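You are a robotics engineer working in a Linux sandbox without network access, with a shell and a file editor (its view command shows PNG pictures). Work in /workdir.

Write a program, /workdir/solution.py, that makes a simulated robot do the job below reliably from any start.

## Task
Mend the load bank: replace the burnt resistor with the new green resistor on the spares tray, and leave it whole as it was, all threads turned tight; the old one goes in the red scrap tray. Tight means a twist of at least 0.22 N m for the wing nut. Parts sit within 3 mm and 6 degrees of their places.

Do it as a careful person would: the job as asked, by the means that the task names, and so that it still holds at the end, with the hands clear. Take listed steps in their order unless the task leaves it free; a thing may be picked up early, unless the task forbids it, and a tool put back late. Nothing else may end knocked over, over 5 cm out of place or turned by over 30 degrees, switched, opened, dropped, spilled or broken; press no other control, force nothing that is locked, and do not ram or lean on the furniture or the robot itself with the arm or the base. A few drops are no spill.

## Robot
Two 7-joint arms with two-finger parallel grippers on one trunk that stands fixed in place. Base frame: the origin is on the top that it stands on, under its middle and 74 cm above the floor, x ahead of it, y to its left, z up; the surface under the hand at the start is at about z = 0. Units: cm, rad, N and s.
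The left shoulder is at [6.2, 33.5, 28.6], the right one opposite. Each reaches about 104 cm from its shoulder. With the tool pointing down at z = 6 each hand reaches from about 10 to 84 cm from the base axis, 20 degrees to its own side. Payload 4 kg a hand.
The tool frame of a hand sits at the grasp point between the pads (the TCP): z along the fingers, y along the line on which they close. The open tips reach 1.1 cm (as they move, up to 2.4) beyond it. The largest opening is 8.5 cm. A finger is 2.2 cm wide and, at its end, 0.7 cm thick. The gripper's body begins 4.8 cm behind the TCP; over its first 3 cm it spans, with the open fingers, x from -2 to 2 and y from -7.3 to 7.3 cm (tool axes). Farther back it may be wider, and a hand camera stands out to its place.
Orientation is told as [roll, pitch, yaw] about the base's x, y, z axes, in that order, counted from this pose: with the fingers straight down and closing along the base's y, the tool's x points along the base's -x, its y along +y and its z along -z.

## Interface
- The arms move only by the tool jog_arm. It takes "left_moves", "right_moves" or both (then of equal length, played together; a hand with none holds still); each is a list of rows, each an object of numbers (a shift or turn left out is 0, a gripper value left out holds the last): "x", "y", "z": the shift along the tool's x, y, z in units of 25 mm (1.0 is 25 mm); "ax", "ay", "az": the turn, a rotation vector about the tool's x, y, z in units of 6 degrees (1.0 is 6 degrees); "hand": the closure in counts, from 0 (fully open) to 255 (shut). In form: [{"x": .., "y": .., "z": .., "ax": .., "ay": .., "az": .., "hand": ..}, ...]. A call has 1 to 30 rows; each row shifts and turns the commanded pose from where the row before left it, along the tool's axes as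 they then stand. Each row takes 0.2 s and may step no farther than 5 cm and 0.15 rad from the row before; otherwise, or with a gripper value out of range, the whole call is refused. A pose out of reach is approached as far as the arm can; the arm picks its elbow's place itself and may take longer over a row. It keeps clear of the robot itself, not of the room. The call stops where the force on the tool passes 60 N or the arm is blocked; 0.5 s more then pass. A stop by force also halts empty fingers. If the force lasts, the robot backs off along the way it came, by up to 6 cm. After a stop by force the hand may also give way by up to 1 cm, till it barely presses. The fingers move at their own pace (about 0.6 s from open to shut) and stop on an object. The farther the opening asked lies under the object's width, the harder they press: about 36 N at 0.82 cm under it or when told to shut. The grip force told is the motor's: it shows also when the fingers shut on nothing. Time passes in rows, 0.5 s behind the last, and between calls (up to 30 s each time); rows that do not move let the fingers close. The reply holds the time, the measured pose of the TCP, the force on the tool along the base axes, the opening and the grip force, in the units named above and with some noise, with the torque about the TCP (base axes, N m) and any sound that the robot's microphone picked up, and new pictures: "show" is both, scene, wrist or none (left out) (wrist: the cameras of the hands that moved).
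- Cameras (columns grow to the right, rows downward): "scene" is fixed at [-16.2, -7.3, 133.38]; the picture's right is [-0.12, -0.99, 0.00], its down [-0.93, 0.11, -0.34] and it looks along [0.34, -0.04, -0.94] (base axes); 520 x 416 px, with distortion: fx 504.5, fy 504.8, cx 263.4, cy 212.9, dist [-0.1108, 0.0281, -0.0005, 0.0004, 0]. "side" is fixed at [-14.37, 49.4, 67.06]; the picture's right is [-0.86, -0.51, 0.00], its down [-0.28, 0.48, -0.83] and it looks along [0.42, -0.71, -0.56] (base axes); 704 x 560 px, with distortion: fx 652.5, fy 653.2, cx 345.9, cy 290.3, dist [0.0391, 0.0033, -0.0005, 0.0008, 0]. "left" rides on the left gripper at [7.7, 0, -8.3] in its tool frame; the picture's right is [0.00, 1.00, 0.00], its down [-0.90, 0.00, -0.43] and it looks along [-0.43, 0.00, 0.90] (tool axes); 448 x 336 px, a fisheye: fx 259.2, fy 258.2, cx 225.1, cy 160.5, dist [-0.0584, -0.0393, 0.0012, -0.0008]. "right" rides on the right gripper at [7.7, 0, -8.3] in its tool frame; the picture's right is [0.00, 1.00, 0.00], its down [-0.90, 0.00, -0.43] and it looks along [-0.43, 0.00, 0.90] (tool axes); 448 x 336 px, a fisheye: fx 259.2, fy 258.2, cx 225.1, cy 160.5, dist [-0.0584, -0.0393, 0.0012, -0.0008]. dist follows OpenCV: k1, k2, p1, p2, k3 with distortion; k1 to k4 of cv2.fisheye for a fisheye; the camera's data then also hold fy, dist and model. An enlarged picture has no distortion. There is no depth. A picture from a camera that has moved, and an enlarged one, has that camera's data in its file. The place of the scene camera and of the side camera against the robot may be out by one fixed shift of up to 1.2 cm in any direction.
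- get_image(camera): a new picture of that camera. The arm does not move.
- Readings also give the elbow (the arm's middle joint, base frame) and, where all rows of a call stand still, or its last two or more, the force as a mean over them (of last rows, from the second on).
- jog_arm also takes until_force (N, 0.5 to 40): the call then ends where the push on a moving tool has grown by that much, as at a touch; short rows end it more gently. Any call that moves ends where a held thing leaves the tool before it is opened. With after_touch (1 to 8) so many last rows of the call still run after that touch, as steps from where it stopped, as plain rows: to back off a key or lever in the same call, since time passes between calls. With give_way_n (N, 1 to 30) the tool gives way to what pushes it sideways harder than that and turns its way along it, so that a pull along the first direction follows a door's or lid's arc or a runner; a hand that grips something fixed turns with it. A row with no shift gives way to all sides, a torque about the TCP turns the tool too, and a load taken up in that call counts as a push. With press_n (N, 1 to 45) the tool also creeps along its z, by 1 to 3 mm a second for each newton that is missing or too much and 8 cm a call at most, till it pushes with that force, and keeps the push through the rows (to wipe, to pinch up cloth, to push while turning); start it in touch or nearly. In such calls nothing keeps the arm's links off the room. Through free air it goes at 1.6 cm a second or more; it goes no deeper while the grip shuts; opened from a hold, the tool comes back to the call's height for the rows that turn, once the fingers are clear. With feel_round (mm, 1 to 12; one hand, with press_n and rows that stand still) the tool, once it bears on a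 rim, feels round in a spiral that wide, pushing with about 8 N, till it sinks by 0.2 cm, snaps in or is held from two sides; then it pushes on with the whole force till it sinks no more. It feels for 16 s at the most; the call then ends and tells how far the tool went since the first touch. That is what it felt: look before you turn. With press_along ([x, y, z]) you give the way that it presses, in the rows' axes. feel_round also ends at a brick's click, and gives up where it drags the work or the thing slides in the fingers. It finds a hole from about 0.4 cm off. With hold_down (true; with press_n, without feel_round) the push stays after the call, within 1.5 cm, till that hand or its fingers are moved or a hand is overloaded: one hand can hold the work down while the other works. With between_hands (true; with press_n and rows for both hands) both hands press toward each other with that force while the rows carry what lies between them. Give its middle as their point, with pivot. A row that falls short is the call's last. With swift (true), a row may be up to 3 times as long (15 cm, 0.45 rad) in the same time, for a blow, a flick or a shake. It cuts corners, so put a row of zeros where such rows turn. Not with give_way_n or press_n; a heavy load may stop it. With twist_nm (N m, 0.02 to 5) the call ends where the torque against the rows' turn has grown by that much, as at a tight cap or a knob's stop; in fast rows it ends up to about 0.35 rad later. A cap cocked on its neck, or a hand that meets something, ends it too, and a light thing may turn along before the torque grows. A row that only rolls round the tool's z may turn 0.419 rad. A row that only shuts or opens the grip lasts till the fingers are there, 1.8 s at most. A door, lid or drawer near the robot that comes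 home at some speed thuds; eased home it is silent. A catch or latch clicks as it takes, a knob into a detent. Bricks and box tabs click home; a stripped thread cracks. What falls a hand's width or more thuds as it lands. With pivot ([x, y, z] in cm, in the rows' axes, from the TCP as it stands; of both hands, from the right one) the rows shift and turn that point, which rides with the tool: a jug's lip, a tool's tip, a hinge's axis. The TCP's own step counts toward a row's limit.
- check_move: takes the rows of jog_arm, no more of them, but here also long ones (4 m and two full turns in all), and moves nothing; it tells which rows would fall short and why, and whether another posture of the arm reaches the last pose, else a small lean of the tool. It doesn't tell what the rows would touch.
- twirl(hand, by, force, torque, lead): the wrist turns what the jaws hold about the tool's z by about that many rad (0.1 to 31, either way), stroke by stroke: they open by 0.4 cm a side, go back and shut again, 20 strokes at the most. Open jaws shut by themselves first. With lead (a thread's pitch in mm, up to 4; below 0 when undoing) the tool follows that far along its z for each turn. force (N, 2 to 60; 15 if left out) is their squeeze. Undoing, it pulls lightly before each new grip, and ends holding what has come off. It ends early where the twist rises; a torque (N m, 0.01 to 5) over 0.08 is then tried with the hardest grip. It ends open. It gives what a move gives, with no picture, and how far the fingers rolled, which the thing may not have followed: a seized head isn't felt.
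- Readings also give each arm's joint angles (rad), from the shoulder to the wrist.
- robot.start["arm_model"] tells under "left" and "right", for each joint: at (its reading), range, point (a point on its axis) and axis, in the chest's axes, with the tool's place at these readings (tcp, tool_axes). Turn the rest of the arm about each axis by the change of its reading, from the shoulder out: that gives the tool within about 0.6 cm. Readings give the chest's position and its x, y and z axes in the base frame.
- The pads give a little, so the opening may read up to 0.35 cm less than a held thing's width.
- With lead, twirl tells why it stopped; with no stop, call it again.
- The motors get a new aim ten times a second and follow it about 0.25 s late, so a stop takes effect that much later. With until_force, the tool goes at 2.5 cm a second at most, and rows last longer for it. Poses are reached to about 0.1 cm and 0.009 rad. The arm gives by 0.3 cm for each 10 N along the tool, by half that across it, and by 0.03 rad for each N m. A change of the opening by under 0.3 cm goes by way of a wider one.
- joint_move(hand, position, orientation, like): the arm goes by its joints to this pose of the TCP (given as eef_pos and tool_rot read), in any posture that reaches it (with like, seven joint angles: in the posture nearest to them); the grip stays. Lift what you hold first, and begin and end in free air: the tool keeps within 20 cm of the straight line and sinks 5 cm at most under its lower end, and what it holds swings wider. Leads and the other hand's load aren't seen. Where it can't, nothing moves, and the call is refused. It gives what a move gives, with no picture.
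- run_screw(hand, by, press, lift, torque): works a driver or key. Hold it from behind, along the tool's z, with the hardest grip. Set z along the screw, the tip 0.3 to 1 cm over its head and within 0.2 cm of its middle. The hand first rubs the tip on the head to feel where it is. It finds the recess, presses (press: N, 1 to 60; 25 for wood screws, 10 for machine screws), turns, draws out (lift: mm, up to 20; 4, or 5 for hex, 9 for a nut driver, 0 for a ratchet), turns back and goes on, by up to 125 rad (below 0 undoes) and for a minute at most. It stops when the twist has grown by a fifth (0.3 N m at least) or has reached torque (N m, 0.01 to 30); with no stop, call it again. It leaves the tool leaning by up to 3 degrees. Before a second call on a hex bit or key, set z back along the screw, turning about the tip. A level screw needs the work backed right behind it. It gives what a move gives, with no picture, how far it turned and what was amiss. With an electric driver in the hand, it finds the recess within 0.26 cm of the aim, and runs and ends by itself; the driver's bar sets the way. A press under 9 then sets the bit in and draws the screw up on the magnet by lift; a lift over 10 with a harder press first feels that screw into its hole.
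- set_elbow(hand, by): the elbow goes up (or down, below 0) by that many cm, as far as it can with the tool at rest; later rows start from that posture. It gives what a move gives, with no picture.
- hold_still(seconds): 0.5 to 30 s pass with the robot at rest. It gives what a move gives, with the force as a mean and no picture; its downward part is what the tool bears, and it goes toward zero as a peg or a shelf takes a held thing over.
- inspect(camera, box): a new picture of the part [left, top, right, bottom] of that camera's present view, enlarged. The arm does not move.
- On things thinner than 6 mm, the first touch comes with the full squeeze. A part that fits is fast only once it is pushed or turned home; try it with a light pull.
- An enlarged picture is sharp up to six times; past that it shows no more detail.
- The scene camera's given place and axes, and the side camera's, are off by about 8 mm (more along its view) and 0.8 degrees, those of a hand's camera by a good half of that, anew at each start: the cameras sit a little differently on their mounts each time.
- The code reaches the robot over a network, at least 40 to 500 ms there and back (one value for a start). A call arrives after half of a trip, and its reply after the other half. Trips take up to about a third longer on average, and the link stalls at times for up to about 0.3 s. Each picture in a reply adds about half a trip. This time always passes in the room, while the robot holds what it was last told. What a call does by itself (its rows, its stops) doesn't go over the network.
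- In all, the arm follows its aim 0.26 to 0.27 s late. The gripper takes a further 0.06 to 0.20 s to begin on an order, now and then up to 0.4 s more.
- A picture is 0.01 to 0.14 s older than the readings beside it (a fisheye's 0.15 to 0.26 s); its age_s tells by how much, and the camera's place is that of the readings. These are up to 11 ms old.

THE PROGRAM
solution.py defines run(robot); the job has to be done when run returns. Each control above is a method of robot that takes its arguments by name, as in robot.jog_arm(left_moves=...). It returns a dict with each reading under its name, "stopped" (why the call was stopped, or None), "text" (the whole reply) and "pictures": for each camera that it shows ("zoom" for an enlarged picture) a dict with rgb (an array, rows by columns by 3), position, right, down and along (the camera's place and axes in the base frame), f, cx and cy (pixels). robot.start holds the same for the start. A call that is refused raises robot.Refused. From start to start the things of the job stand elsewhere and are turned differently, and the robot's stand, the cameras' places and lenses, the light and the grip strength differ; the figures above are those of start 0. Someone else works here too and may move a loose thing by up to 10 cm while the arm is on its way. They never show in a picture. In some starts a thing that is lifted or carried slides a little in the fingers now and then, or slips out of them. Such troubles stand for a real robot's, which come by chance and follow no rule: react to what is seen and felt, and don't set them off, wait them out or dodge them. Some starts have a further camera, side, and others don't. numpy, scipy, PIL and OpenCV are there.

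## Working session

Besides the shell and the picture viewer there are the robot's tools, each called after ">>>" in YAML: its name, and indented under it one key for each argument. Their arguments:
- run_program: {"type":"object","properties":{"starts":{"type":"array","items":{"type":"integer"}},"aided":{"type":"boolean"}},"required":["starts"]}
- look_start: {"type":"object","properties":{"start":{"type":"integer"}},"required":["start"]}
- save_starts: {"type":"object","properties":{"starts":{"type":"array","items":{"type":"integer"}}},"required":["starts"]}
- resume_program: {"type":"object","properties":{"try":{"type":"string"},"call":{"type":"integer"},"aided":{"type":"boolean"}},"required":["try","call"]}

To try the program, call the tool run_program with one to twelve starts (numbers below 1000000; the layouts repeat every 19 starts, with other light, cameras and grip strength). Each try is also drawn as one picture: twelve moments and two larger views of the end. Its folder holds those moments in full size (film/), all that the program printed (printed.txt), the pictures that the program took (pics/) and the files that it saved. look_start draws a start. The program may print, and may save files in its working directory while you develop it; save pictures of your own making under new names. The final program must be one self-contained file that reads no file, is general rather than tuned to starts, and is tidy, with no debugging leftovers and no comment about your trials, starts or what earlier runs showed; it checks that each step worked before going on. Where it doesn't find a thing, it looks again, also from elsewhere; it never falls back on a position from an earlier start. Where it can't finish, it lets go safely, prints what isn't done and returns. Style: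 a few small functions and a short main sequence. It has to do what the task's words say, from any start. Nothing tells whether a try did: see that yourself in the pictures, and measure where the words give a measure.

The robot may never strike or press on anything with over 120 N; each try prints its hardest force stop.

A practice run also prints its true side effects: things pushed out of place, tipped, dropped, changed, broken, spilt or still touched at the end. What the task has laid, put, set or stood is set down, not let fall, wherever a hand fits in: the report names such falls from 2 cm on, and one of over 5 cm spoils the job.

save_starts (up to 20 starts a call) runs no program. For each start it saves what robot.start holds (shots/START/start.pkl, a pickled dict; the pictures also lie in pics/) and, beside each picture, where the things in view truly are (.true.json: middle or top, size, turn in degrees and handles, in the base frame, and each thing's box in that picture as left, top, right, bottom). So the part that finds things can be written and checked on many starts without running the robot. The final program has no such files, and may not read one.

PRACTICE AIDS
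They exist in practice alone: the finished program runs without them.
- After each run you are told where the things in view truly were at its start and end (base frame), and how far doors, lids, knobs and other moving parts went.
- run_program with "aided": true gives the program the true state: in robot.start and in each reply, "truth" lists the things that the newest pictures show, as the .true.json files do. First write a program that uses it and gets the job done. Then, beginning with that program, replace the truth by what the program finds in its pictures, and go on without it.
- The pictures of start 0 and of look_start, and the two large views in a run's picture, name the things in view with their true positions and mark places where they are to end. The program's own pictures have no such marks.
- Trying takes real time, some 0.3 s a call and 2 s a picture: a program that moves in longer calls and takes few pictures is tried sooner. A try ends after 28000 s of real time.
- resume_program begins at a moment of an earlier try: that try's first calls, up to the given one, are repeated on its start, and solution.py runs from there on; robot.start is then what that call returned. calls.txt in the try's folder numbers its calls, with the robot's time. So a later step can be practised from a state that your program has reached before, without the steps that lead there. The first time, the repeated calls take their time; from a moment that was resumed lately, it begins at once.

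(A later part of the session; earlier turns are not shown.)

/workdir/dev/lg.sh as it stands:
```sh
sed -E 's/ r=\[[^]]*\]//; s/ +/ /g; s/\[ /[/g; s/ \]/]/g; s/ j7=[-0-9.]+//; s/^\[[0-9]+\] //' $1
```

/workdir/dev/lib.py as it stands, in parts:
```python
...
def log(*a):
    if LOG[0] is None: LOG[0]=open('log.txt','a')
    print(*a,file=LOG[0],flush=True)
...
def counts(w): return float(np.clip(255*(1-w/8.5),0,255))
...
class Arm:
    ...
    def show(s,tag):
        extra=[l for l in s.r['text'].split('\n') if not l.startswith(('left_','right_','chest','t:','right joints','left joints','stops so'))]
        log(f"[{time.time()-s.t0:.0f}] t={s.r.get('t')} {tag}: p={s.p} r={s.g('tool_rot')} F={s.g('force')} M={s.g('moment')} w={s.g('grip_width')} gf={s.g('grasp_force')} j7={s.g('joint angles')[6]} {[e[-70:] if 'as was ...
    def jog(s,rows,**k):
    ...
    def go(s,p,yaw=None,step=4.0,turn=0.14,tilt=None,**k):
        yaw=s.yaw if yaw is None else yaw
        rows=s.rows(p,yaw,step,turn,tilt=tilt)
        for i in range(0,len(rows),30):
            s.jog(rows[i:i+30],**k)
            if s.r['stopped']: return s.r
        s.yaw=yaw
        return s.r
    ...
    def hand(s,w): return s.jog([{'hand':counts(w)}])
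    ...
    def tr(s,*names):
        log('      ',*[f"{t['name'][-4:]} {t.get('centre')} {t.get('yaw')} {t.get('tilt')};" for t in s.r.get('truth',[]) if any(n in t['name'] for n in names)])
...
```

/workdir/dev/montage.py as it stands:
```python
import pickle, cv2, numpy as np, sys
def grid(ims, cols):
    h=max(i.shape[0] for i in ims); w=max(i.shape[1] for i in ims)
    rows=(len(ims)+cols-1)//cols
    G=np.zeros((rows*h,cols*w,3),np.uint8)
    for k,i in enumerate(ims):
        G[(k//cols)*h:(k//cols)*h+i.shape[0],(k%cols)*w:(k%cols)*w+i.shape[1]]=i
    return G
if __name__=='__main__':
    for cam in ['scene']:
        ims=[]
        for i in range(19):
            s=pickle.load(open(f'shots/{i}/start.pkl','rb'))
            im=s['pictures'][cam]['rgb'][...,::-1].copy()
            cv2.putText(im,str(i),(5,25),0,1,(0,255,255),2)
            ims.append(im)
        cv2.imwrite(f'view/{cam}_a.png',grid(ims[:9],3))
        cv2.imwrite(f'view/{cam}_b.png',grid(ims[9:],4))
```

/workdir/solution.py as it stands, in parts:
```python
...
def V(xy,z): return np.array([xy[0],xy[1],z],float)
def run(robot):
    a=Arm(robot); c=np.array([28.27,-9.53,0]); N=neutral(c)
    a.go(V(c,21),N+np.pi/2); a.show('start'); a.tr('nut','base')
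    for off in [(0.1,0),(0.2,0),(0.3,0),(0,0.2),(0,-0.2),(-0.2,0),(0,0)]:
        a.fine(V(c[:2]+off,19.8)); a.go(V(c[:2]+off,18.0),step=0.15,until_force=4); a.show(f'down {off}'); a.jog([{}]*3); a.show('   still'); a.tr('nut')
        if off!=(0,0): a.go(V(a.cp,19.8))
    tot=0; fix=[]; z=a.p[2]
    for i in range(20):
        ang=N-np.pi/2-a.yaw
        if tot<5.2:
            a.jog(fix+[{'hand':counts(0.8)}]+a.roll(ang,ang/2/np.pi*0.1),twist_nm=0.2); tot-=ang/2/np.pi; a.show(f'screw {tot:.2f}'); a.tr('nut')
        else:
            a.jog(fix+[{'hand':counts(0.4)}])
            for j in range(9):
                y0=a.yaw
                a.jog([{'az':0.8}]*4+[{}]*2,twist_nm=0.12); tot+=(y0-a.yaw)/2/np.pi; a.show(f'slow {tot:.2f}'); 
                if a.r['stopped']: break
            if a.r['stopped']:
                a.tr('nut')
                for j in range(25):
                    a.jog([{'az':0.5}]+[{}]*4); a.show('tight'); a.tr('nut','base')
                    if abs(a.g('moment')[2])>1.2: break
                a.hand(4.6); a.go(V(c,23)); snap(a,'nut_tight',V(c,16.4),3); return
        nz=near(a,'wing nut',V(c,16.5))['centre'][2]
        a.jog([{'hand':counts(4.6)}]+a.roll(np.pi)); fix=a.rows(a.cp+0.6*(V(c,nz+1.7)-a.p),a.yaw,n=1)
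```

```bash
cd /workdir; python3 - <<'E'
s=open('solution.py').read()
i=s.index("    for off in"); j=s.index("    tot=0; fix")
s=s[:i]+"""    a.hand(0.3)
    for off in [(0.15,0),(0.3,0),(0,0.3),(-0.25,-0.25),(0.07,0.07)]:
        a.go(V(c[:2]+off,19.8)); a.go(V(c[:2]+off,18.0),step=0.15,until_force=2); a.show(f'down {off}'); a.tr('nut')
        a.jog([{}]*3,press_n=8,feel_round=4); a.show('   felt'); log(a.r['text'].split('chest axes')[1][40:]); a.tr('nut','base')
        if off!=(0.07,0.07): a.go(V(a.cp,19.8))
"""+s[j:]
s=s.replace("28.27,-9.53","28.23,-9.44").replace("'hand':counts(0.8)","'hand':counts(0.7)")
open('solution.py','w').write(s)
E
```

```text
(no output)
```

>>> resume_program:
  try: "007_start0"
  call: 54
  aided: true

```text
start 0: the program crashed; ended at 136 s after 5 calls; force stops 0; side effects: bank nut0 is still touched; picture: runs/009_start0/film.png
truly, at the start (base frame, cm): load bank base middle [27.6, -13.7, 8.4], turned -99.0 degrees; ceramic bush middle [28.3, -9.5, 2.2], turned -99.0 degrees; green resistor middle [27.6, -9.4, 7.9], turned -99.0 degrees; ceramic bush middle [28.3, -9.5, 13.6], turned -99.0 degrees; ceramic bush middle [27.0, -17.8, 2.2], turned -99.0 degrees; green resistor middle [12.4, -42.9, 5.5], turned -81.0 degrees; ceramic bush middle [27.0, -17.8, 13.6], turned -99.0 degrees; clamp bar middle [27.6, -13.7, 15.0], turned -99.0 degrees; wing nut middle [28.3, -9.5, 16.4], turned -99.0 degrees; wing nut middle [27.0, -17.8, 16.4], turned -99.0 degrees; burnt resistor middle [26.3, -17.7, 7.9], turned -99.0 degrees; red scrap tray inside top [21.7, 17.3, 0.5], turned -80.0 degrees; load bank leaflet middle [48.3, -10.9, 13.3], turned -91.0 degrees; green patch lead middle [52.7, 16.6,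 0.8]; green banana plug middle [42.2, 14.6, 1.2], turned -90.0 degrees; green banana plug middle [42.2, 18.6, 1.2], turned -90.0 degrees
truly, at the end (base frame, cm): load bank base middle [27.6, -13.6, 8.4], turned -99.0 degrees; ceramic bush middle [28.2, -9.4, 2.2], turned -99.0 degrees; green resistor middle [27.5, -9.3, 7.9], turned -99.0 degrees; ceramic bush middle [28.2, -9.4, 13.6], turned -99.0 degrees; ceramic bush middle [27.0, -17.7, 2.2], turned -99.0 degrees; green resistor middle [12.4, -42.9, 5.5], turned -81.0 degrees; ceramic bush middle [27.0, -17.7, 13.6], turned -99.0 degrees; clamp bar middle [27.6, -13.6, 15.0], turned -99.0 degrees; wing nut middle [28.2, -9.4, 17.0], turned -64.0 degrees; wing nut middle [27.0, -17.7, 16.4], turned -99.0 degrees; burnt resistor middle [26.3, -17.6, 7.9], turned -99.0 degrees; red scrap tray inside top [21.7, 17.3, 0.5], turned -80.0 degrees; load bank leaflet middle [48.3, -10.9, 13.3], turned -91.0 degrees; red scrap tray middle [21.7, 17.3, 1.8], turned -80.0 degrees; spares tray middle [19.4, -35.4, 1.1], turned -88.0 degrees; green banana plug middle [42.2, 14.6, 1.2], turned -90.0 degrees
Traceback (most recent call last):
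  File "solution.py", line 12, in run
    a.jog([{}]*3,press_n=8,feel_round=4); a.show('   felt'); log(a.r['text'].split('chest axes')[1][40:]); a.tr('nut','base')
    ~~~~~^^^^^^^^^^^^^^^^^^^^^^^^^^^^^^^
  File "/workdir/dev/lib.py", line 35, in jog
    if np.linalg.norm(s.g('force'))>25 or (s.r['stopped'] and not any(w in s.r['stopped'] for w in ('as was asked','torque','twist'))): s.show('ABORT'); raise RuntimeError('abort')
                                                                                                                                                         ^^^^^^^^^^^^^^^^^^^^^^^^^^^
RuntimeError: abort
```

```bash
cd /workdir; d=$(ls -d runs/009*); sh dev/lg.sh $d/log.txt | sed -E 's/ nut \[2[67].[0-9], -1[78][^;]*;//' | grep -v -e '^right j' -e '^stops so' -e '^$' -e '^, 0' | cut -c1-200
```

```text
t=128.1 start: p=[28.18 -9.41 21.01] F=[0. 0. 0.6] M=[0.02 -0.01 0.02] w=1.27 gf=19.5 
 base [27.6, -13.6, 8.4] -99.0 0; nut [28.2, -9.5, 19.4] -65.0 1;
t=131.9 down (0.15, 0): p=[28.32 -9.44 19.17] F=[0.1 0.4 0.3] M=[0.01 0.02 -0.02] w=1.27 gf=35.7 ['TOUCH']
 nut [28.4, -9.5, 17.6] -65.0 1;
t=136.1 ABORT: p=[28.23 -9.38 18.6] F=[0.2 0.9 0.4] M=[0.01 -0.02 -0.03] w=1.27 gf=35.9 ['the right tool went since the first touch: [-0.12, 0.04, -0.57]', ' or is held from two sides; the commanded p
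```

```bash
cd /workdir; python3 - <<'E'
s=open('dev/lib.py').read()
s=s.replace("(s.r['stopped'] and not any(w in s.r['stopped'] for w in ('as was asked','torque','twist')))","(s.r['stopped'] and any(w in s.r['stopped'] for w in ('blocked','left the tool','60')))")
open('dev/lib.py','w').write(s)
s=open('solution.py').read()
s=s.replace("log(a.r['text'].split('chest axes')[1][40:])","log(a.r['stopped'],[k for k in a.r if k not in robot.start] if off[0]==0.15 else '')")
open('solution.py','w').write(s)
E
```

```text
(no output)
```

>>> resume_program:
  try: "007_start0"
  call: 54
  aided: true

```text
start 0: the program crashed; ended at 300 s after 56 calls; force stops 0; side effects: bank base is still touched; picture: runs/010_start0/film.png
truly, at the start (base frame, cm): load bank base middle [27.6, -13.7, 8.4], turned -99.0 degrees; ceramic bush middle [28.3, -9.5, 2.2], turned -99.0 degrees; green resistor middle [27.6, -9.4, 7.9], turned -99.0 degrees; ceramic bush middle [28.3, -9.5, 13.6], turned -99.0 degrees; ceramic bush middle [27.0, -17.8, 2.2], turned -99.0 degrees; green resistor middle [12.4, -42.9, 5.5], turned -81.0 degrees; ceramic bush middle [27.0, -17.8, 13.6], turned -99.0 degrees; clamp bar middle [27.6, -13.7, 15.0], turned -99.0 degrees; wing nut middle [28.3, -9.5, 16.4], turned -99.0 degrees; wing nut middle [27.0, -17.8, 16.4], turned -99.0 degrees; burnt resistor middle [26.3, -17.7, 7.9], turned -99.0 degrees; red scrap tray inside top [21.7, 17.3, 0.5], turned -80.0 degrees; load bank leaflet middle [48.3, -10.9, 13.3], turned -91.0 degrees; green patch lead middle [52.7, 16.6, 0.8]; green banana plug middle [42.2, 14.6, 1.2], turned -90.0 degrees; green banana plug middle [42.2, 18.6, 1.2], turned -90.0 degrees
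truly, at the end (base frame, cm): load bank base middle [27.5, -12.9, 8.4], turned -112.0 degrees; ceramic bush middle [29.1, -9.0, 2.2], turned -112.0 degrees; green resistor middle [28.4, -8.7, 7.9], turned -112.0 degrees; ceramic bush middle [29.1, -9.0, 13.6], turned -112.0 degrees; ceramic bush middle [25.9, -16.8, 2.2], turned -112.0 degrees; green resistor middle [12.4, -42.9, 5.5], turned -81.0 degrees; ceramic bush middle [25.9, -16.8, 13.6], turned -112.0 degrees; clamp bar middle [27.5, -12.9, 15.0], turned -112.0 degrees; wing nut middle [16.9, -8.1, 0.9], turned -4.0 degrees; wing nut middle [25.9, -16.8, 16.4], turned -112.0 degrees; burnt resistor middle [25.3, -16.5, 7.9], turned -112.0 degrees; red scrap tray inside top [21.7, 17.3, 0.5], turned -80.0 degrees; load bank leaflet middle [48.3, -10.9, 13.3], turned -91.0 degrees; red scrap tray middle [21.7, 17.3, 1.8], turned -80.0 degrees; green banana plug middle [42.2, 14.6, 1.2], turned -90.0 degrees; grey t-shirt middle [35.9, 51.0, 2.9]
Traceback (most recent call last):
  File "solution.py", line 23, in run
    a.jog([{'az':0.8}]*4+[{}]*2,twist_nm=0.12); tot+=(y0-a.yaw)/2/np.pi; a.show(f'slow {tot:.2f}');
    ~~~~~^^^^^^^^^^^^^^^^^^^^^^^^^^^^^^^^^^^^^
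  File "/workdir/dev/lib.py", line 35, in jog
    if np.linalg.norm(s.g('force'))>25 or (s.r['stopped'] and any(w in s.r['stopped'] for w in ('blocked','left the tool','60'))): s.show('ABORT'); raise RuntimeError('abort')
                                                                                                                                                    ^^^^^^^^^^^^^^^^^^^^^^^^^^^
RuntimeError: abort
```

```bash
cd /workdir; d=$(ls -d runs/010*); sh dev/lg.sh $d/log.txt | sed -E 's/ nut \[2[67].[0-9], -1[78][^;]*;//; s/base \[(.*), 8.4\]/b \1/' | awk '/^ /{printf "%s",$0; next}{printf "\n%s",$0}' | cut -c1-230
```

```text
t=128.1 start: p=[28.1 -9.45 20.99] F=[0.1 0.1 0.6] M=[0.01 -0.01 0.02] w=1.27 gf=19.5  b 27.6, -13.6 -99.0 0; nut [28.2, -9.5, 19.4] -65.0 1;
t=131.9 down (0.15, 0): p=[28.31 -9.43 19.19] F=[-0.6 -0.2 0.1] M=[0.03 0.02 0.01] w=1.27 gf=35.8 ['TOUCH'] nut [28.4, -9.5, 17.6] -65.0 1;
t=135.5 felt: p=[28.21 -9.41 18.6] F=[-1.1 0.6 0.8] M=[-0.02 0.02 -0.03] w=1.27 gf=36.1 ['the right tool went since the first touch: [-0.13, 0.05, -0.57]', ' or is held from two sides; the commanded pose is now the measured one']
stopped in row 3 (right hand): it sank and bears again, or is held from two sides; the commanded pose is now the measured one ['left_mean force', 'right_mean force', "right joints allow a turn about the tool's z of", 'the right to
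t=138.8 down (0.3, 0): p=[28.54 -9.38 19.25] F=[-0.1 0.4 0.4] M=[-0.01 0. -0.01] w=1.32 gf=35.8 ['TOUCH'] nut [28.6, -9.4, 17.7] -64.0 1;
t=149.3 felt: p=[28.88 -9.72 18.01] F=[1. 0.1 1.2] M=[-0.01 0.02 0.01] w=1.27 gf=35.5 ['the right tool went since the first touch: [0.33, -0.39, -1.25]', ' or is held from two sides; the commanded pose is now the measured one']
stopped in row 3 (right hand): it sank and bears again, or is held from two sides; the commanded pose is now the measured one  b 27.5, -13.5 -98.0 0; nut [28.9, -9.8, 16.4] -65.0 0;
t=152.6 down (0, 0.3): p=[28.24 -9.11 19.25] F=[-0.3 0.2 0.6] M=[0.03 -0.01 -0.01] w=1.27 gf=35.8 ['TOUCH'] nut [28.3, -9.2, 17.7] -65.0 1;
t=157.4 felt: p=[27.98 -9.26 18.6] F=[0.4 0. -0.1] M=[-0.02 0.01 -0.01] w=1.27 gf=35.6 ['the right tool went since the first touch: [-0.27, -0.18, -0.66]', ' or is held from two sides; the commanded pose is now the measured one']
stopped in row 3 (right hand): it sank and bears again, or is held from two sides; the commanded pose is now the measured one  b 27.5, -13.5 -98.0 0; nut [28.1, -9.3, 17.0] -65.0 0;
t=160.8 down (-0.25, -0.25): p=[28. -9.72 19.26] F=[-1.2 -0.3 0.9] M=[-0.01 0. -0.01] w=1.32 gf=35.7 ['TOUCH'] nut [28.1, -9.8, 17.6] -65.0 1;
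t=166.5 felt: p=[27.87 -9.23 18.6] F=[-0.7 1.6 -0.4] M=[0.03 -0.02 0.02] w=1.27 gf=35.5 ['the right tool went since the first touch: [-0.15, 0.51, -0.64]', ' or is held from two sides; the commanded pose is now the measured one']
stopped in row 3 (right hand): it sank and bears again, or is held from two sides; the commanded pose is now the measured one  b 27.4, -13.4 -97.0 0; nut [27.9, -9.3, 17.0] -65.0 0;
t=169.9 down (0.07, 0.07): p=[28.31 -9.36 19.28] F=[-0.2 -0.6 -0.2] M=[-0.01 -0.01 0.01] w=1.32 gf=35.9 ['TOUCH'] nut [28.3, -9.4, 17.7] -64.0 2;
t=177.5 felt: p=[28.44 -9.61 18.01] F=[0. 0.1 0.8] M=[-0.02 -0.01 0.] w=1.26 gf=36.0 ['the right tool went since the first touch: [0.13, -0.26, -1.25]', ' or is held from two sides; the commanded pose is now the measured one']
stopped in row 3 (right hand): it sank and bears again, or is held from two sides; the commanded pose is now the measured one  b 27.3, -13.3 -96.0 0; nut [28.5, -9.7, 16.4] -64.0 0;
t=182.3 screw 0.50: p=[28.73 -8.96 18.23] F=[6.4 9.3 1.8] M=[0.18 -0.1 0.1] w=1.32 gf=22.7  nut [28.7, -8.9, 16.6] 116.0 1;
t=190.6 screw 1.00: p=[28.56 -8.98 18.27] F=[4.6 11.7 2.6] M=[0.2 -0.1 0.07] w=0.85 gf=6.5  nut [16.9, -8.1, 0.9] -4.0 180;
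t=199.5 screw 1.50: p=[28.49 -8.83 18.34] F=[5.4 11.5 1.5] M=[0.21 -0.13 0.08] w=0.98 gf=5.5  nut [16.9, -8.1, 0.9] -4.0 180;
t=208.1 screw 2.00: p=[28.51 -8.89 18.34] F=[5.1 11.8 1.3] M=[0.24 -0.16 0.08] w=0.99 gf=6.0  nut [16.9, -8.1, 0.9] -4.0 180;
t=217.2 screw 2.50: p=[28.61 -8.81 18.37] F=[4.8 10.5 2.6] M=[0.26 -0.07 0.14] w=0.77 gf=6.1  nut [16.9, -8.1, 0.9] -4.0 180;
t=226.1 screw 3.00: p=[28.61 -8.83 18.38] F=[3.9 11.6 1.9] M=[0.23 -0.12 0.1] w=0.81 gf=6.3  nut [16.9, -8.1, 0.9] -4.0 180;
t=235.0 screw 3.50: p=[28.62 -8.94 18.38] F=[6.2 9.8 0.5] M=[0.23 -0.17 0.1] w=0.86 gf=6.0  nut [16.9, -8.1, 0.9] -4.0 180;
t=243.8 screw 4.00: p=[28.56 -8.9 18.37] F=[5.8 12.3 1.4] M=[0.19 -0.12 0.11] w=0.77 gf=5.9  nut [16.9, -8.1, 0.9] -4.0 180;
t=252.2 screw 4.50: p=[28.52 -8.83 18.29] F=[5.4 10.7 2.1] M=[0.19 -0.1 0.11] w=0.79 gf=6.1  nut [16.9, -8.1, 0.9] -4.0 180;
t=260.7 screw 5.00: p=[28.59 -8.84 18.37] F=[5.7 11.2 1.4] M=[0.22 -0.15 0.13] w=0.85 gf=5.9  nut [16.9, -8.1, 0.9] -4.0 180;
t=269.3 screw 5.50: p=[28.14 -9.38 18.08] F=[-1.5 0.6 2.3] M=[0.26 0.23 0.02] w=0.7 gf=0.1  nut [16.9, -8.1, 0.9] -4.0 180;
t=275.9 slow 5.55: p=[28.53 -9.04 18.29] F=[6.4 6.1 1.7] M=[0.08 -0.13 -0.01] w=0.59 gf=3.7 
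t=277.7 slow 5.61: p=[28.53 -9.25 18.28] F=[5.7 3.5 -1.4] M=[0.06 -0.09 -0.02] w=0.54 gf=3.5 
t=279.9 slow 5.66: p=[28.4 -9.33 18.2] F=[4.2 1.4 0.4] M=[0.04 -0.07 0.05] w=0.54 gf=34.2 
t=281.7 slow 5.71: p=[28.25 -9.31 18.2] F=[1.7 1.8 1.9] M=[0.05 -0.1 -0.03] w=0.54 gf=35.2 
t=283.9 slow 5.77: p=[28.07 -9.28 18.2] F=[-3.4 2.7 3.7] M=[0.09 0. 0.04] w=0.54 gf=34.5 
t=286.1 slow 5.82: p=[28.05 -9.18 18.22] F=[-4.4 8. 2.5] M=[0.12 0.07 0.13] w=0.54 gf=35.3 
t=287.9 slow 5.87: p=[28.12 -8.99 18.2] F=[-1. 7.9 1.2] M=[0.11 -0.04 0.08] w=0.54 gf=35.1 
t=290.4 slow 5.93: p=[28.32 -8.98 18.29] F=[1.6 10.3 -0.5] M=[0.13 -0.06 0.13] w=0.54 gf=34.7 
t=292.2 slow 5.98: p=[28.37 -8.85 18.38] F=[2.4 10.8 0.6] M=[0.24 -0.05 0.09] w=0.54 gf=35.2 
t=299.6 ABORT: p=[28.63 -8.72 18.26] F=[3.2 4.5 -0.4] M=[0.08 0.03 0.08] w=0.54 gf=6.5 ['e held thing left the tool; the commanded pose is now the measured one']
```

```bash
cd /workdir; ls; ls dev runs; cat dev/lib.py
```

```text
dev
pics
runs
shots
solution.py
start0
view
dev:
__pycache__
aided_v1.py
g.py
lg.sh
lib.py
montage.py
pk.py

runs:
002_start0
003_start0
004_start0
004_start12
004_start15
004_start3
005_start0
005_start12
006_start0
006_start12
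006_start13
006_start6
007_start0
007_start12
007_start13
008_start0
009_start0
010_start0
import numpy as np, cv2, pickle, time, os
from scipy.spatial.transform import Rotation as Rot
np.set_printoptions(precision=3, suppress=True, linewidth=200)
R0=np.diag([-1.,1,-1])
LOG=[None]
def log(*a):
    if LOG[0] is None: LOG[0]=open('log.txt','a')
    print(*a,file=LOG[0],flush=True)
def rot(rpy): return Rot.from_euler('xyz',rpy).as_matrix()@R0
def down(yaw): return rot([0,0,yaw])
def counts(w): return float(np.clip(255*(1-w/8.5),0,255))
def wrap(a,p=2*np.pi): return (a+p/2)%p-p/2
def neutral(p): return np.arctan2(p[1]+33.3,p[0]-6.2)+np.pi
class Arm:
    def __init__(s,robot,side='right'):
        s.robot=robot; s.side=side; s.r=robot.start; s.t0=time.time(); s.n=0; s.sync()
    def sync(s):
        s.cp=s.p; s.cR=s.R
        y=s.g('tool_rot')[2]; ref=neutral(s.p)+s.g('joint angles')[6]
        s.yaw=ref+wrap(y-ref)
    def g(s,k): return np.array(s.r[s.side+'_'+k])
    @property
    def p(s): return s.g('eef_pos')
    @property
    def R(s): return rot(s.g('tool_rot'))
    def show(s,tag):
        extra=[l for l in s.r['text'].split('\n') if not l.startswith(('left_','right_','chest','t:','right joints','left joints','stops so'))]
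        log(f"[{time.time()-s.t0:.0f}] t={s.r.get('t')} {tag}: p={s.p} r={s.g('tool_rot')} F={s.g('force')} M={s.g('moment')} w={s.g('grip_width')} gf={s.g('grasp_force')} j7={s.g('joint angles')[6]} {[e[-70:] if 'as was' not in e else 'TOUCH' for e in extra] or ''}")
    def jog(s,rows,**k):
        s.r=s.robot.jog_arm(**{s.side+'_moves':rows},**k)
        for row in rows:
            s.cp=s.cp+s.cR@np.array([row.get(c,0) for c in 'xyz'])*2.5
            rv=np.radians(6)*np.array([row.get(c,0) for c in ('ax','ay','az')])
            s.cR=s.cR@Rot.from_rotvec(rv).as_matrix(); s.yaw-=rv[2]
        if np.linalg.norm(s.g('force'))>25 or (s.r['stopped'] and any(w in s.r['stopped'] for w in ('blocked','left the tool','60'))): s.show('ABORT'); raise RuntimeError('abort')
        if s.r['stopped'] or 'out of reach' in s.r['text'] or 'press_n' in k or 'give_way_n' in k: s.sync()
        return s.r
    def rows(s,p,yaw,step=4.0,turn=0.14,n=None,tilt=None):
        d=np.array(p)-s.cp; dy=yaw-s.yaw
        Rt=down(yaw) if tilt is None else down(yaw)@Rot.from_rotvec(tilt).as_matrix()
        t0=Rot.from_matrix(down(s.yaw).T@s.cR).as_rotvec(); t1=np.zeros(3) if tilt is None else np.array(tilt)
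        n=n or int(max(1,np.ceil(np.linalg.norm(d)/step),np.ceil((abs(dy)+np.linalg.norm(t1-t0))/turn)))
        out=[]; Ri=s.cR
        for i in range(1,n+1):
            Rn=down(s.yaw+dy*i/n)@Rot.from_rotvec(t0+(t1-t0)*i/n).as_matrix()
            v=Ri.T@d/n/2.5; a=np.degrees(Rot.from_matrix(Ri.T@Rn).as_rotvec())/6; Ri=Rn
            out.append(dict(zip(['x','y','z','ax','ay','az'],map(float,[*v,*a]))))
        return out
    def go(s,p,yaw=None,step=4.0,turn=0.14,tilt=None,**k):
        yaw=s.yaw if yaw is None else yaw
        rows=s.rows(p,yaw,step,turn,tilt=tilt)
        for i in range(0,len(rows),30):
            s.jog(rows[i:i+30],**k)
            if s.r['stopped']: return s.r
        s.yaw=yaw
        return s.r
    def fine(s,p,yaw=None,tol=0.04):
        s.go(p,yaw)
        for i in range(4):
            e=np.array(p)-s.p
            if np.linalg.norm(e)<tol: break
            s.go(s.cp+0.7*e)
    def roll(s,ang,dz=0):
        n=int(np.ceil(abs(ang)/0.41)); return [{'az':float(-np.degrees(ang)/6/n),'z':float(-dz/n/2.5)}]*n
    def hand(s,w): return s.jog([{'hand':counts(w)}])
    def pic(s,cam=None): 
        r=s.robot.get_image(camera=cam or s.side); s.truth=r.get('truth'); return r['pictures'][cam or s.side]
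    def zoom(s,box,cam=None):
        r=s.robot.inspect(camera=cam or s.side,box=[int(b) for b in box]); s.truth=r.get('truth'); return r['pictures']['zoom']
    def tr(s,*names):
        log('      ',*[f"{t['name'][-4:]} {t.get('centre')} {t.get('yaw')} {t.get('tilt')};" for t in s.r.get('truth',[]) if any(n in t['name'] for n in names)])
def things(r,name): return [t for t in r['truth'] if t['name']==name]

def proj(cam,P):
    P=np.asarray(P,float)-cam['position']
    x,y,z=P@cam['right'],P@cam['down'],P@cam['along']
    if cam.get('model')=='fisheye':
        r=np.hypot(x,y); th=np.arctan2(r,z); k=cam['dist']
        s=th*(1+k[0]*th**2+k[1]*th**4+k[2]*th**6+k[3]*th**8)/np.maximum(r,1e-9); x,y=x*s,y*s
    else:
        x,y=x/z,y/z
        if 'dist' in cam:
            k=cam['dist']; r2=x*x+y*y; s=1+k[0]*r2+k[1]*r2*r2; x,y=x*s,y*s
    return np.stack([cam['f']*x+cam['cx'],cam.get('fy',cam['f'])*y+cam['cy']],-1)
def snap(a,tag,c=None,r=3):
    if c is None: pic=a.pic()
    else:
        cam=dict(a.robot.start['pictures']['right']) if 'right' in a.robot.start.get('pictures',{}) else dict(f=259.2,cx=225,cy=160,model='fisheye',dist=[-0.058,-0.039,0,0])
        R=a.R; cam.update(position=a.p+R@[7.7,0,-8.3],right=R@[0,1,0],down=R@[-.902,0,-.431],along=R@[-.431,0,.902])
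        u=proj(cam,c); h=max(38,cam['f']*r/np.linalg.norm(np.array(c)-cam['position']))
        pic=a.zoom([max(0,u[0]-h),max(0,u[1]-h),min(448,u[0]+h),min(336,u[1]+h)])
    a.n+=1
    pickle.dump(dict(pic=pic,truth=a.truth,p=a.p,R=a.R,w=a.g('grip_width')),open(f"{a.r['t']:06.1f}_{a.n:03d}_{tag}.pkl",'wb'))
    return pic
```

```bash
cd /workdir; cat dev/aided_v1.py; cat solution.py; cat dev/g.py dev/pk.py dev/lg.sh
```

```text
import sys; sys.path.insert(0,'/workdir/dev')
from lib import *
def near(a,name,p):
    return min([t for t in a.r['truth'] if t['name']==name],key=lambda t:np.linalg.norm(np.array(t['centre'])-p))
def V(xy,z): return np.array([xy[0],xy[1],z],float)
def pick_yaw(p,y,per=np.pi,off=0): N=neutral(p)+off; return N+wrap(y-N,per)
def travel(a,p,yaw,z=None):
    z=max(z or 23,p[2])
    if a.cp[2]<z: a.go(V(a.cp,z))
    a.go(V(p,z),yaw)
    if p[2]<z: a.go(p)
def setdown(a,xy,yaw,z,w,tag,zt=None):
    travel(a,V(xy,z+0.7),yaw,zt); snap(a,'held_'+tag,a.p+[0,0,-1],7 if tag=='bar' else 3.2)
    a.go(V(xy,z-0.6),step=0.2,until_force=2); a.show('set '+tag)
    a.hand(w); a.go(a.cp+[0,0,4 if tag!='burnt' else 8])
def unscrew(a,c,ny,k):
    N=neutral(c); yaw=pick_yaw(c,ny,off=-0.8)
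    a.hand(4.6); travel(a,V(c,23),yaw); snap(a,'nut_on',V(c,16.4),3)
    z=18.1; a.fine(V(c,z),yaw); tot=0; fix=[]
    for i in range(20):
        ang=N+np.pi/2-a.yaw; tot+=ang/2/np.pi
        a.jog(fix+[{'hand':counts(0.8)}]+a.roll(ang,ang/2/np.pi*0.1)); a.show(f'turn {tot:.2f}'); a.tr('nut'); assert not a.r['stopped']
        if tot>4.8:
            p0=a.cp.copy(); a.go(p0+[0,0,1.0],step=0.25,until_force=4); a.show('  pull')
            if not a.r['stopped']: break
            a.go(p0)
        a.jog([{'hand':counts(4.6)}]+a.roll(-np.pi)); fix=a.rows(a.cp+0.6*(V(c,z+0.1*tot)-a.p),a.yaw,n=1); a.show('  open')
    a.go(V(c,23)); snap(a,'held_nut',a.p+[0,0,-2],2.5); snap(a,'rod',V(c,16),2.5)
def screw(a,c):
    N=neutral(c); tot=0
    a.go(V(c,21)); snap(a,'nut_over',V(c,17.5),3)
    a.fine(V(c,19.7)); a.go(V(c,18.0),step=0.15,until_force=3); a.show('nut down'); a.tr('nut')
    z=a.p[2]; fix=[]; assert z<19.2
    for i in range(20):
        ang=N-np.pi/2-a.yaw
        if near(a,'wing nut',V(c,16.5))['centre'][2]>16.55:
            a.jog(fix+[{'hand':counts(0.8)}]+a.roll(ang,ang/2/np.pi*0.1),twist_nm=0.15); tot-=ang/2/np.pi; a.show(f'screw {tot:.2f}'); a.tr('nut')
        else:
            a.jog(fix+[{'hand':counts(0.4)}])
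            for j in range(9):
                y0=a.yaw
                a.jog([{'az':0.8}]*4+[{}]*2,twist_nm=0.1); tot+=(y0-a.yaw)/2/np.pi; a.show(f'slow {tot:.2f}'); 
                if a.r['stopped']: break
            if a.r['stopped']:
                for j in range(25):
                    a.jog([{'az':0.5}]+[{}]*3); a.show('tight'); a.tr('nut','base')
                    if abs(a.g('moment')[2])>0.4: break
                a.hand(4.6); a.go(V(c,23)); snap(a,'nut_tight',V(c,16.4),3); return
        nz=near(a,'wing nut',V(c,16.5))['centre'][2]
        a.jog([{'hand':counts(4.6)}]+a.roll(np.pi)); fix=a.rows(a.cp+0.6*(V(c,nz+1.7)-a.p),a.yaw,n=1)
def run(robot):
    a=Arm(robot); L=Arm(robot,'left'); L.yaw=0
    B=things(robot.start,'load bank base')[0]; b=np.array(B['centre']); by=np.radians(B['yaw'])
    if b[1]>-40: L.go([30,45,35]); L.show('park')
    u=np.array([np.cos(by),np.sin(by),0]); rods=[b-4.2*u,b+4.2*u]; N=neutral(b)
    tray=np.array(things(robot.start,'red scrap tray inside')[0]['top'])
    a.go(V(b,36),N); snap(a,'over')
    for dy,z,back in [(0,30,4),(-1.6,27,0),(1.6,27,0)]:
        a.go(V(b,z)+back*down(N+dy)[:,0]*-1,N+dy); snap(a,'full'); snap(a,'bank',V(b,9),12)
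    a.pic('scene'); a.r['truth']=a.truth+[t for t in robot.start['truth']]
    new=[t for t in a.r['truth'] if t['name']=='green resistor' and t['centre'][2]<6][0]
    la=np.radians(new['yaw']-90); nc=np.array(new['centre'])-0.7*np.array([np.cos(la),np.sin(la),0])
    spots={0:[(32,2),(33,-26),(17,-3),(14,-20)],12:[(42,-52),(40,-62),(60,-47),(46,-72)],6:[(36,-3),(37,-12),(36,-22),(15,-2)],13:[(36,14),(37,4),(36,-8),(12,14)]}
    key={(27.6,-13.7):0,(53.7,-59.7):12,(23.9,-12.3):6,(24.4,4.8):13}[tuple(B['centre'][:2])]; sp=spots[key]
    for k in range(2):
        unscrew(a,rods[k],by,k)
        setdown(a,sp[k],neutral(sp[k]),2.6,3.5,'nut'); snap(a,'nut_table',V(sp[k],0.9),3); a.tr('nut')
    # bar
    y=pick_yaw(b,by); a.hand(4.2); travel(a,V(b,25),y); snap(a,'bar_on',V(b,15),8)
    a.fine(V(b,17.05),y); a.hand(1.2); a.show('bar grip'); a.go(V(b,19.5),step=0.5); a.go(V(b,25)); snap(a,'held_bar',a.p+[0,0,-1.5],7); a.tr('bar','base')
    yb=pick_yaw(sp[2],np.pi/2 if key!=0 else 0.9); setdown(a,sp[2],yb,2.55,4.2,'bar'); a.go(a.cp+[0,0,4]); snap(a,'bar_table',V(sp[2],1),8); a.tr('bar')
    # bush
    c=rods[1]; y=pick_yaw(c,by); a.hand(6.2); travel(a,V(c,24),y); snap(a,'bush_on',V(c,14.5),3.5); snap(a,'bank2',V(b,9),12)
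    a.fine(V(c,15.5),y); a.hand(3.5); a.show('bush grip'); a.go(V(c,20.5),step=0.7); a.go(V(c,24)); snap(a,'held_bush',a.p+[0,0,-1.5],3.5); a.tr('bush')
    setdown(a,sp[3],neutral(sp[3]),2.8,6.2,'bush',24); a.go(a.cp+[0,0,2]); snap(a,'bush_table',V(sp[3],1.8),3.5); a.tr('bush')
    # burnt
    y=pick_yaw(c,by+np.pi/4); travel(a,V(c,23),y); snap(a,'burnt_on',V(c,13.4),4); a.hand(5.6)
    a.fine(V(c,13.2),y); a.hand(3.0); a.show('burnt grip'); a.go(V(c,30),step=1.5); snap(a,'held_burnt',a.p+[0,0,-3],6); a.tr('burnt')
    travel(a,V(tray,30),neutral(tray),30); snap(a,'full_tray')
    setdown(a,tray,neutral(tray),11.3,6,'burnt',30); snap(a,'burnt_tray',V(tray,9),7); a.tr('burnt')
    travel(a,V(c,24),pick_yaw(c,by),24); snap(a,'bank3',V(b,9),12); snap(a,'seat',V(c,3),4); snap(a,'rod',V(c,16),2.5)
    # new
    best=None
    for phi in np.radians([0,180,30,-30,150,210]):
        y0=pick_yaw(nc,la+np.pi-phi,2*np.pi); y1=pick_yaw(c,by-np.pi/2+np.pi-phi,2*np.pi)
        s=max(abs(y0-neutral(nc)),abs(y1-neutral(c)))+0.3*abs(np.sin(phi))
        if best is None or s<best[0]: best=(s,y0,y1,phi)
    _,y0,y1,phi=best; log(best)
    travel(a,V(nc,24),y0,24); snap(a,'full_new'); a.go(V(nc,19)); snap(a,'new_table',V(nc,9),6); a.hand(5.8); a.tr('green res')
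    t=near(a,'green resistor',nc); la=np.radians(t['yaw']-90); nc=np.array(t['centre'])-0.7*np.array([np.cos(la),np.sin(la),0]); y0=y0+wrap(la+np.pi-phi-y0)
    a.fine(V(nc,10.8),y0); a.hand(3.0); a.show('new grip'); a.go(V(nc,30)); snap(a,'held_new',a.p+[0,0,-3],6); a.tr('green res')
    travel(a,V(c,30),y1,30); snap(a,'held_new',a.p+[0,0,-3],6); a.go(V(c,15),step=2); a.fine(V(c,14.5)); snap(a,'new_low',a.p+[0,0,-4],8)
    a.go(V(c,12.6),step=0.2,until_force=3); a.show('new down'); a.tr('green res'); a.hand(5.6); a.go(V(c,22)); snap(a,'new_on',V(c,12),5); a.tr('green res')
    # bush back
    travel(a,V(sp[3],9),neutral(sp[3])); t=near(a,'ceramic bush',V(sp[3],1)); a.hand(6.2); a.fine(V(t['centre'],2.8)); a.hand(3.5); a.show('bush grip')
    travel(a,V(c,21),pick_yaw(c,by),24); snap(a,'bush_over',V(c,18),3.5); a.tr('bush'); a.fine(V(c,20)); a.go(V(c,15),step=0.3,until_force=3); a.show('bush down'); a.hand(6.2); a.go(V(c,24)); snap(a,'bush_back',V(c,14.5),3.5); a.tr('bush')
    # bar back
    travel(a,V(sp[2],10),yb); t=near(a,'clamp bar',V(sp[2],1)); a.hand(4.2); a.fine(V(t['centre'],2.55),yb+wrap(np.radians(t['yaw'])-yb,np.pi)); a.hand(1.2); a.show('bar grip')
    travel(a,V(b,21),pick_yaw(b,by)); snap(a,'bar_over',V(b,18),8); a.tr('bar','base'); a.fine(V(b,19.8)); a.go(V(b,16.5),step=0.2,until_force=3); a.show('bar down'); a.hand(4.2); a.go(V(b,25)); snap(a,'bar_back',V(b,15),8); a.tr('bar')
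    for k in range(2):
        y=neutral(sp[k]); travel(a,V(sp[k],8),y); snap(a,'nut_table',V(sp[k],0.9),3); t=near(a,'wing nut',V(sp[k],1)); a.hand(3.5)
        a.fine(V(t['centre'],2.6),y+wrap(np.radians(t['yaw'])-y,np.pi)); a.hand(0.8); a.show('nut grip')
        travel(a,V(rods[k],23),neutral(rods[k])+np.pi/2); snap(a,'held_nut',a.p+[0,0,-2],2.5); a.tr('nut')
        screw(a,rods[k])
    a.go(V(b,30),N); snap(a,'bank_end',V(b,9),12)
import sys; sys.path.insert(0,'/workdir/dev')
from lib import *
def near(a,name,p):
    return min([t for t in a.r['truth'] if t['name']==name],key=lambda t:np.linalg.norm(np.array(t['centre'])-p))
def V(xy,z): return np.array([xy[0],xy[1],z],float)
def run(robot):
    a=Arm(robot); c=np.array([28.23,-9.44,0]); N=neutral(c)
    a.go(V(c,21),N+np.pi/2); a.show('start'); a.tr('nut','base')
    a.hand(0.3)
    for off in [(0.15,0),(0.3,0),(0,0.3),(-0.25,-0.25),(0.07,0.07)]:
        a.go(V(c[:2]+off,19.8)); a.go(V(c[:2]+off,18.0),step=0.15,until_force=2); a.show(f'down {off}'); a.tr('nut')
        a.jog([{}]*3,press_n=8,feel_round=4); a.show('   felt'); log(a.r['stopped'],[k for k in a.r if k not in robot.start] if off[0]==0.15 else ''); a.tr('nut','base')
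        if off!=(0.07,0.07): a.go(V(a.cp,19.8))
    tot=0; fix=[]; z=a.p[2]
    for i in range(20):
        ang=N-np.pi/2-a.yaw
        if tot<5.2:
            a.jog(fix+[{'hand':counts(0.7)}]+a.roll(ang,ang/2/np.pi*0.1),twist_nm=0.2); tot-=ang/2/np.pi; a.show(f'screw {tot:.2f}'); a.tr('nut')
        else:
            a.jog(fix+[{'hand':counts(0.4)}])
            for j in range(9):
                y0=a.yaw
                a.jog([{'az':0.8}]*4+[{}]*2,twist_nm=0.12); tot+=(y0-a.yaw)/2/np.pi; a.show(f'slow {tot:.2f}'); 
                if a.r['stopped']: break
            if a.r['stopped']:
                a.tr('nut')
                for j in range(25):
                    a.jog([{'az':0.5}]+[{}]*4); a.show('tight'); a.tr('nut','base')
                    if abs(a.g('moment')[2])>1.2: break
                a.hand(4.6); a.go(V(c,23)); snap(a,'nut_tight',V(c,16.4),3); return
        nz=near(a,'wing nut',V(c,16.5))['centre'][2]
        a.jog([{'hand':counts(4.6)}]+a.roll(np.pi)); fix=a.rows(a.cp+0.6*(V(c,nz+1.7)-a.p),a.yaw,n=1)
import sys, cv2, numpy as np, os
sys.path.insert(0,os.path.dirname(__file__))
from montage import grid
out,cols=sys.argv[1],int(sys.argv[2]); fs=sys.argv[3:]
sc=float(os.environ.get('S',1))
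ims=[]
for f in fs:
    im=cv2.imread(f)
    if sc!=1: im=cv2.resize(im,None,fx=sc,fy=sc,interpolation=cv2.INTER_CUBIC if sc>1 else cv2.INTER_AREA)
    p=f.split('/')
    cv2.putText(im,(p[-3] if len(p)>2 else '')+' '+p[-1][:-4],(3,14),0,.45,(0,255,255),1)
    ims.append(im)
cv2.imwrite('/workdir/view/'+out+'.png',grid(ims,cols))
import sys, cv2, numpy as np, os, pickle
sys.path.insert(0,os.path.dirname(__file__))
from montage import grid
out,cols=sys.argv[1],int(sys.argv[2]); sc=float(os.environ.get('S',1)); ims=[]
for f in sys.argv[3:]:
    im=pickle.load(open(f,'rb'))['pic']['rgb'][...,::-1].copy()
    if sc!=1: im=cv2.resize(im,None,fx=sc,fy=sc,interpolation=cv2.INTER_CUBIC if sc>1 else cv2.INTER_AREA)
    cv2.putText(im,os.path.basename(f)[7:-4],(3,14),0,.45,(0,255,255),1); ims.append(im)
cv2.imwrite('/workdir/view/'+out+'.png',grid(ims,cols))
sed -E 's/ r=\[[^]]*\]//; s/ +/ /g; s/\[ /[/g; s/ \]/]/g; s/ j7=[-0-9.]+//; s/^\[[0-9]+\] //' $1
```

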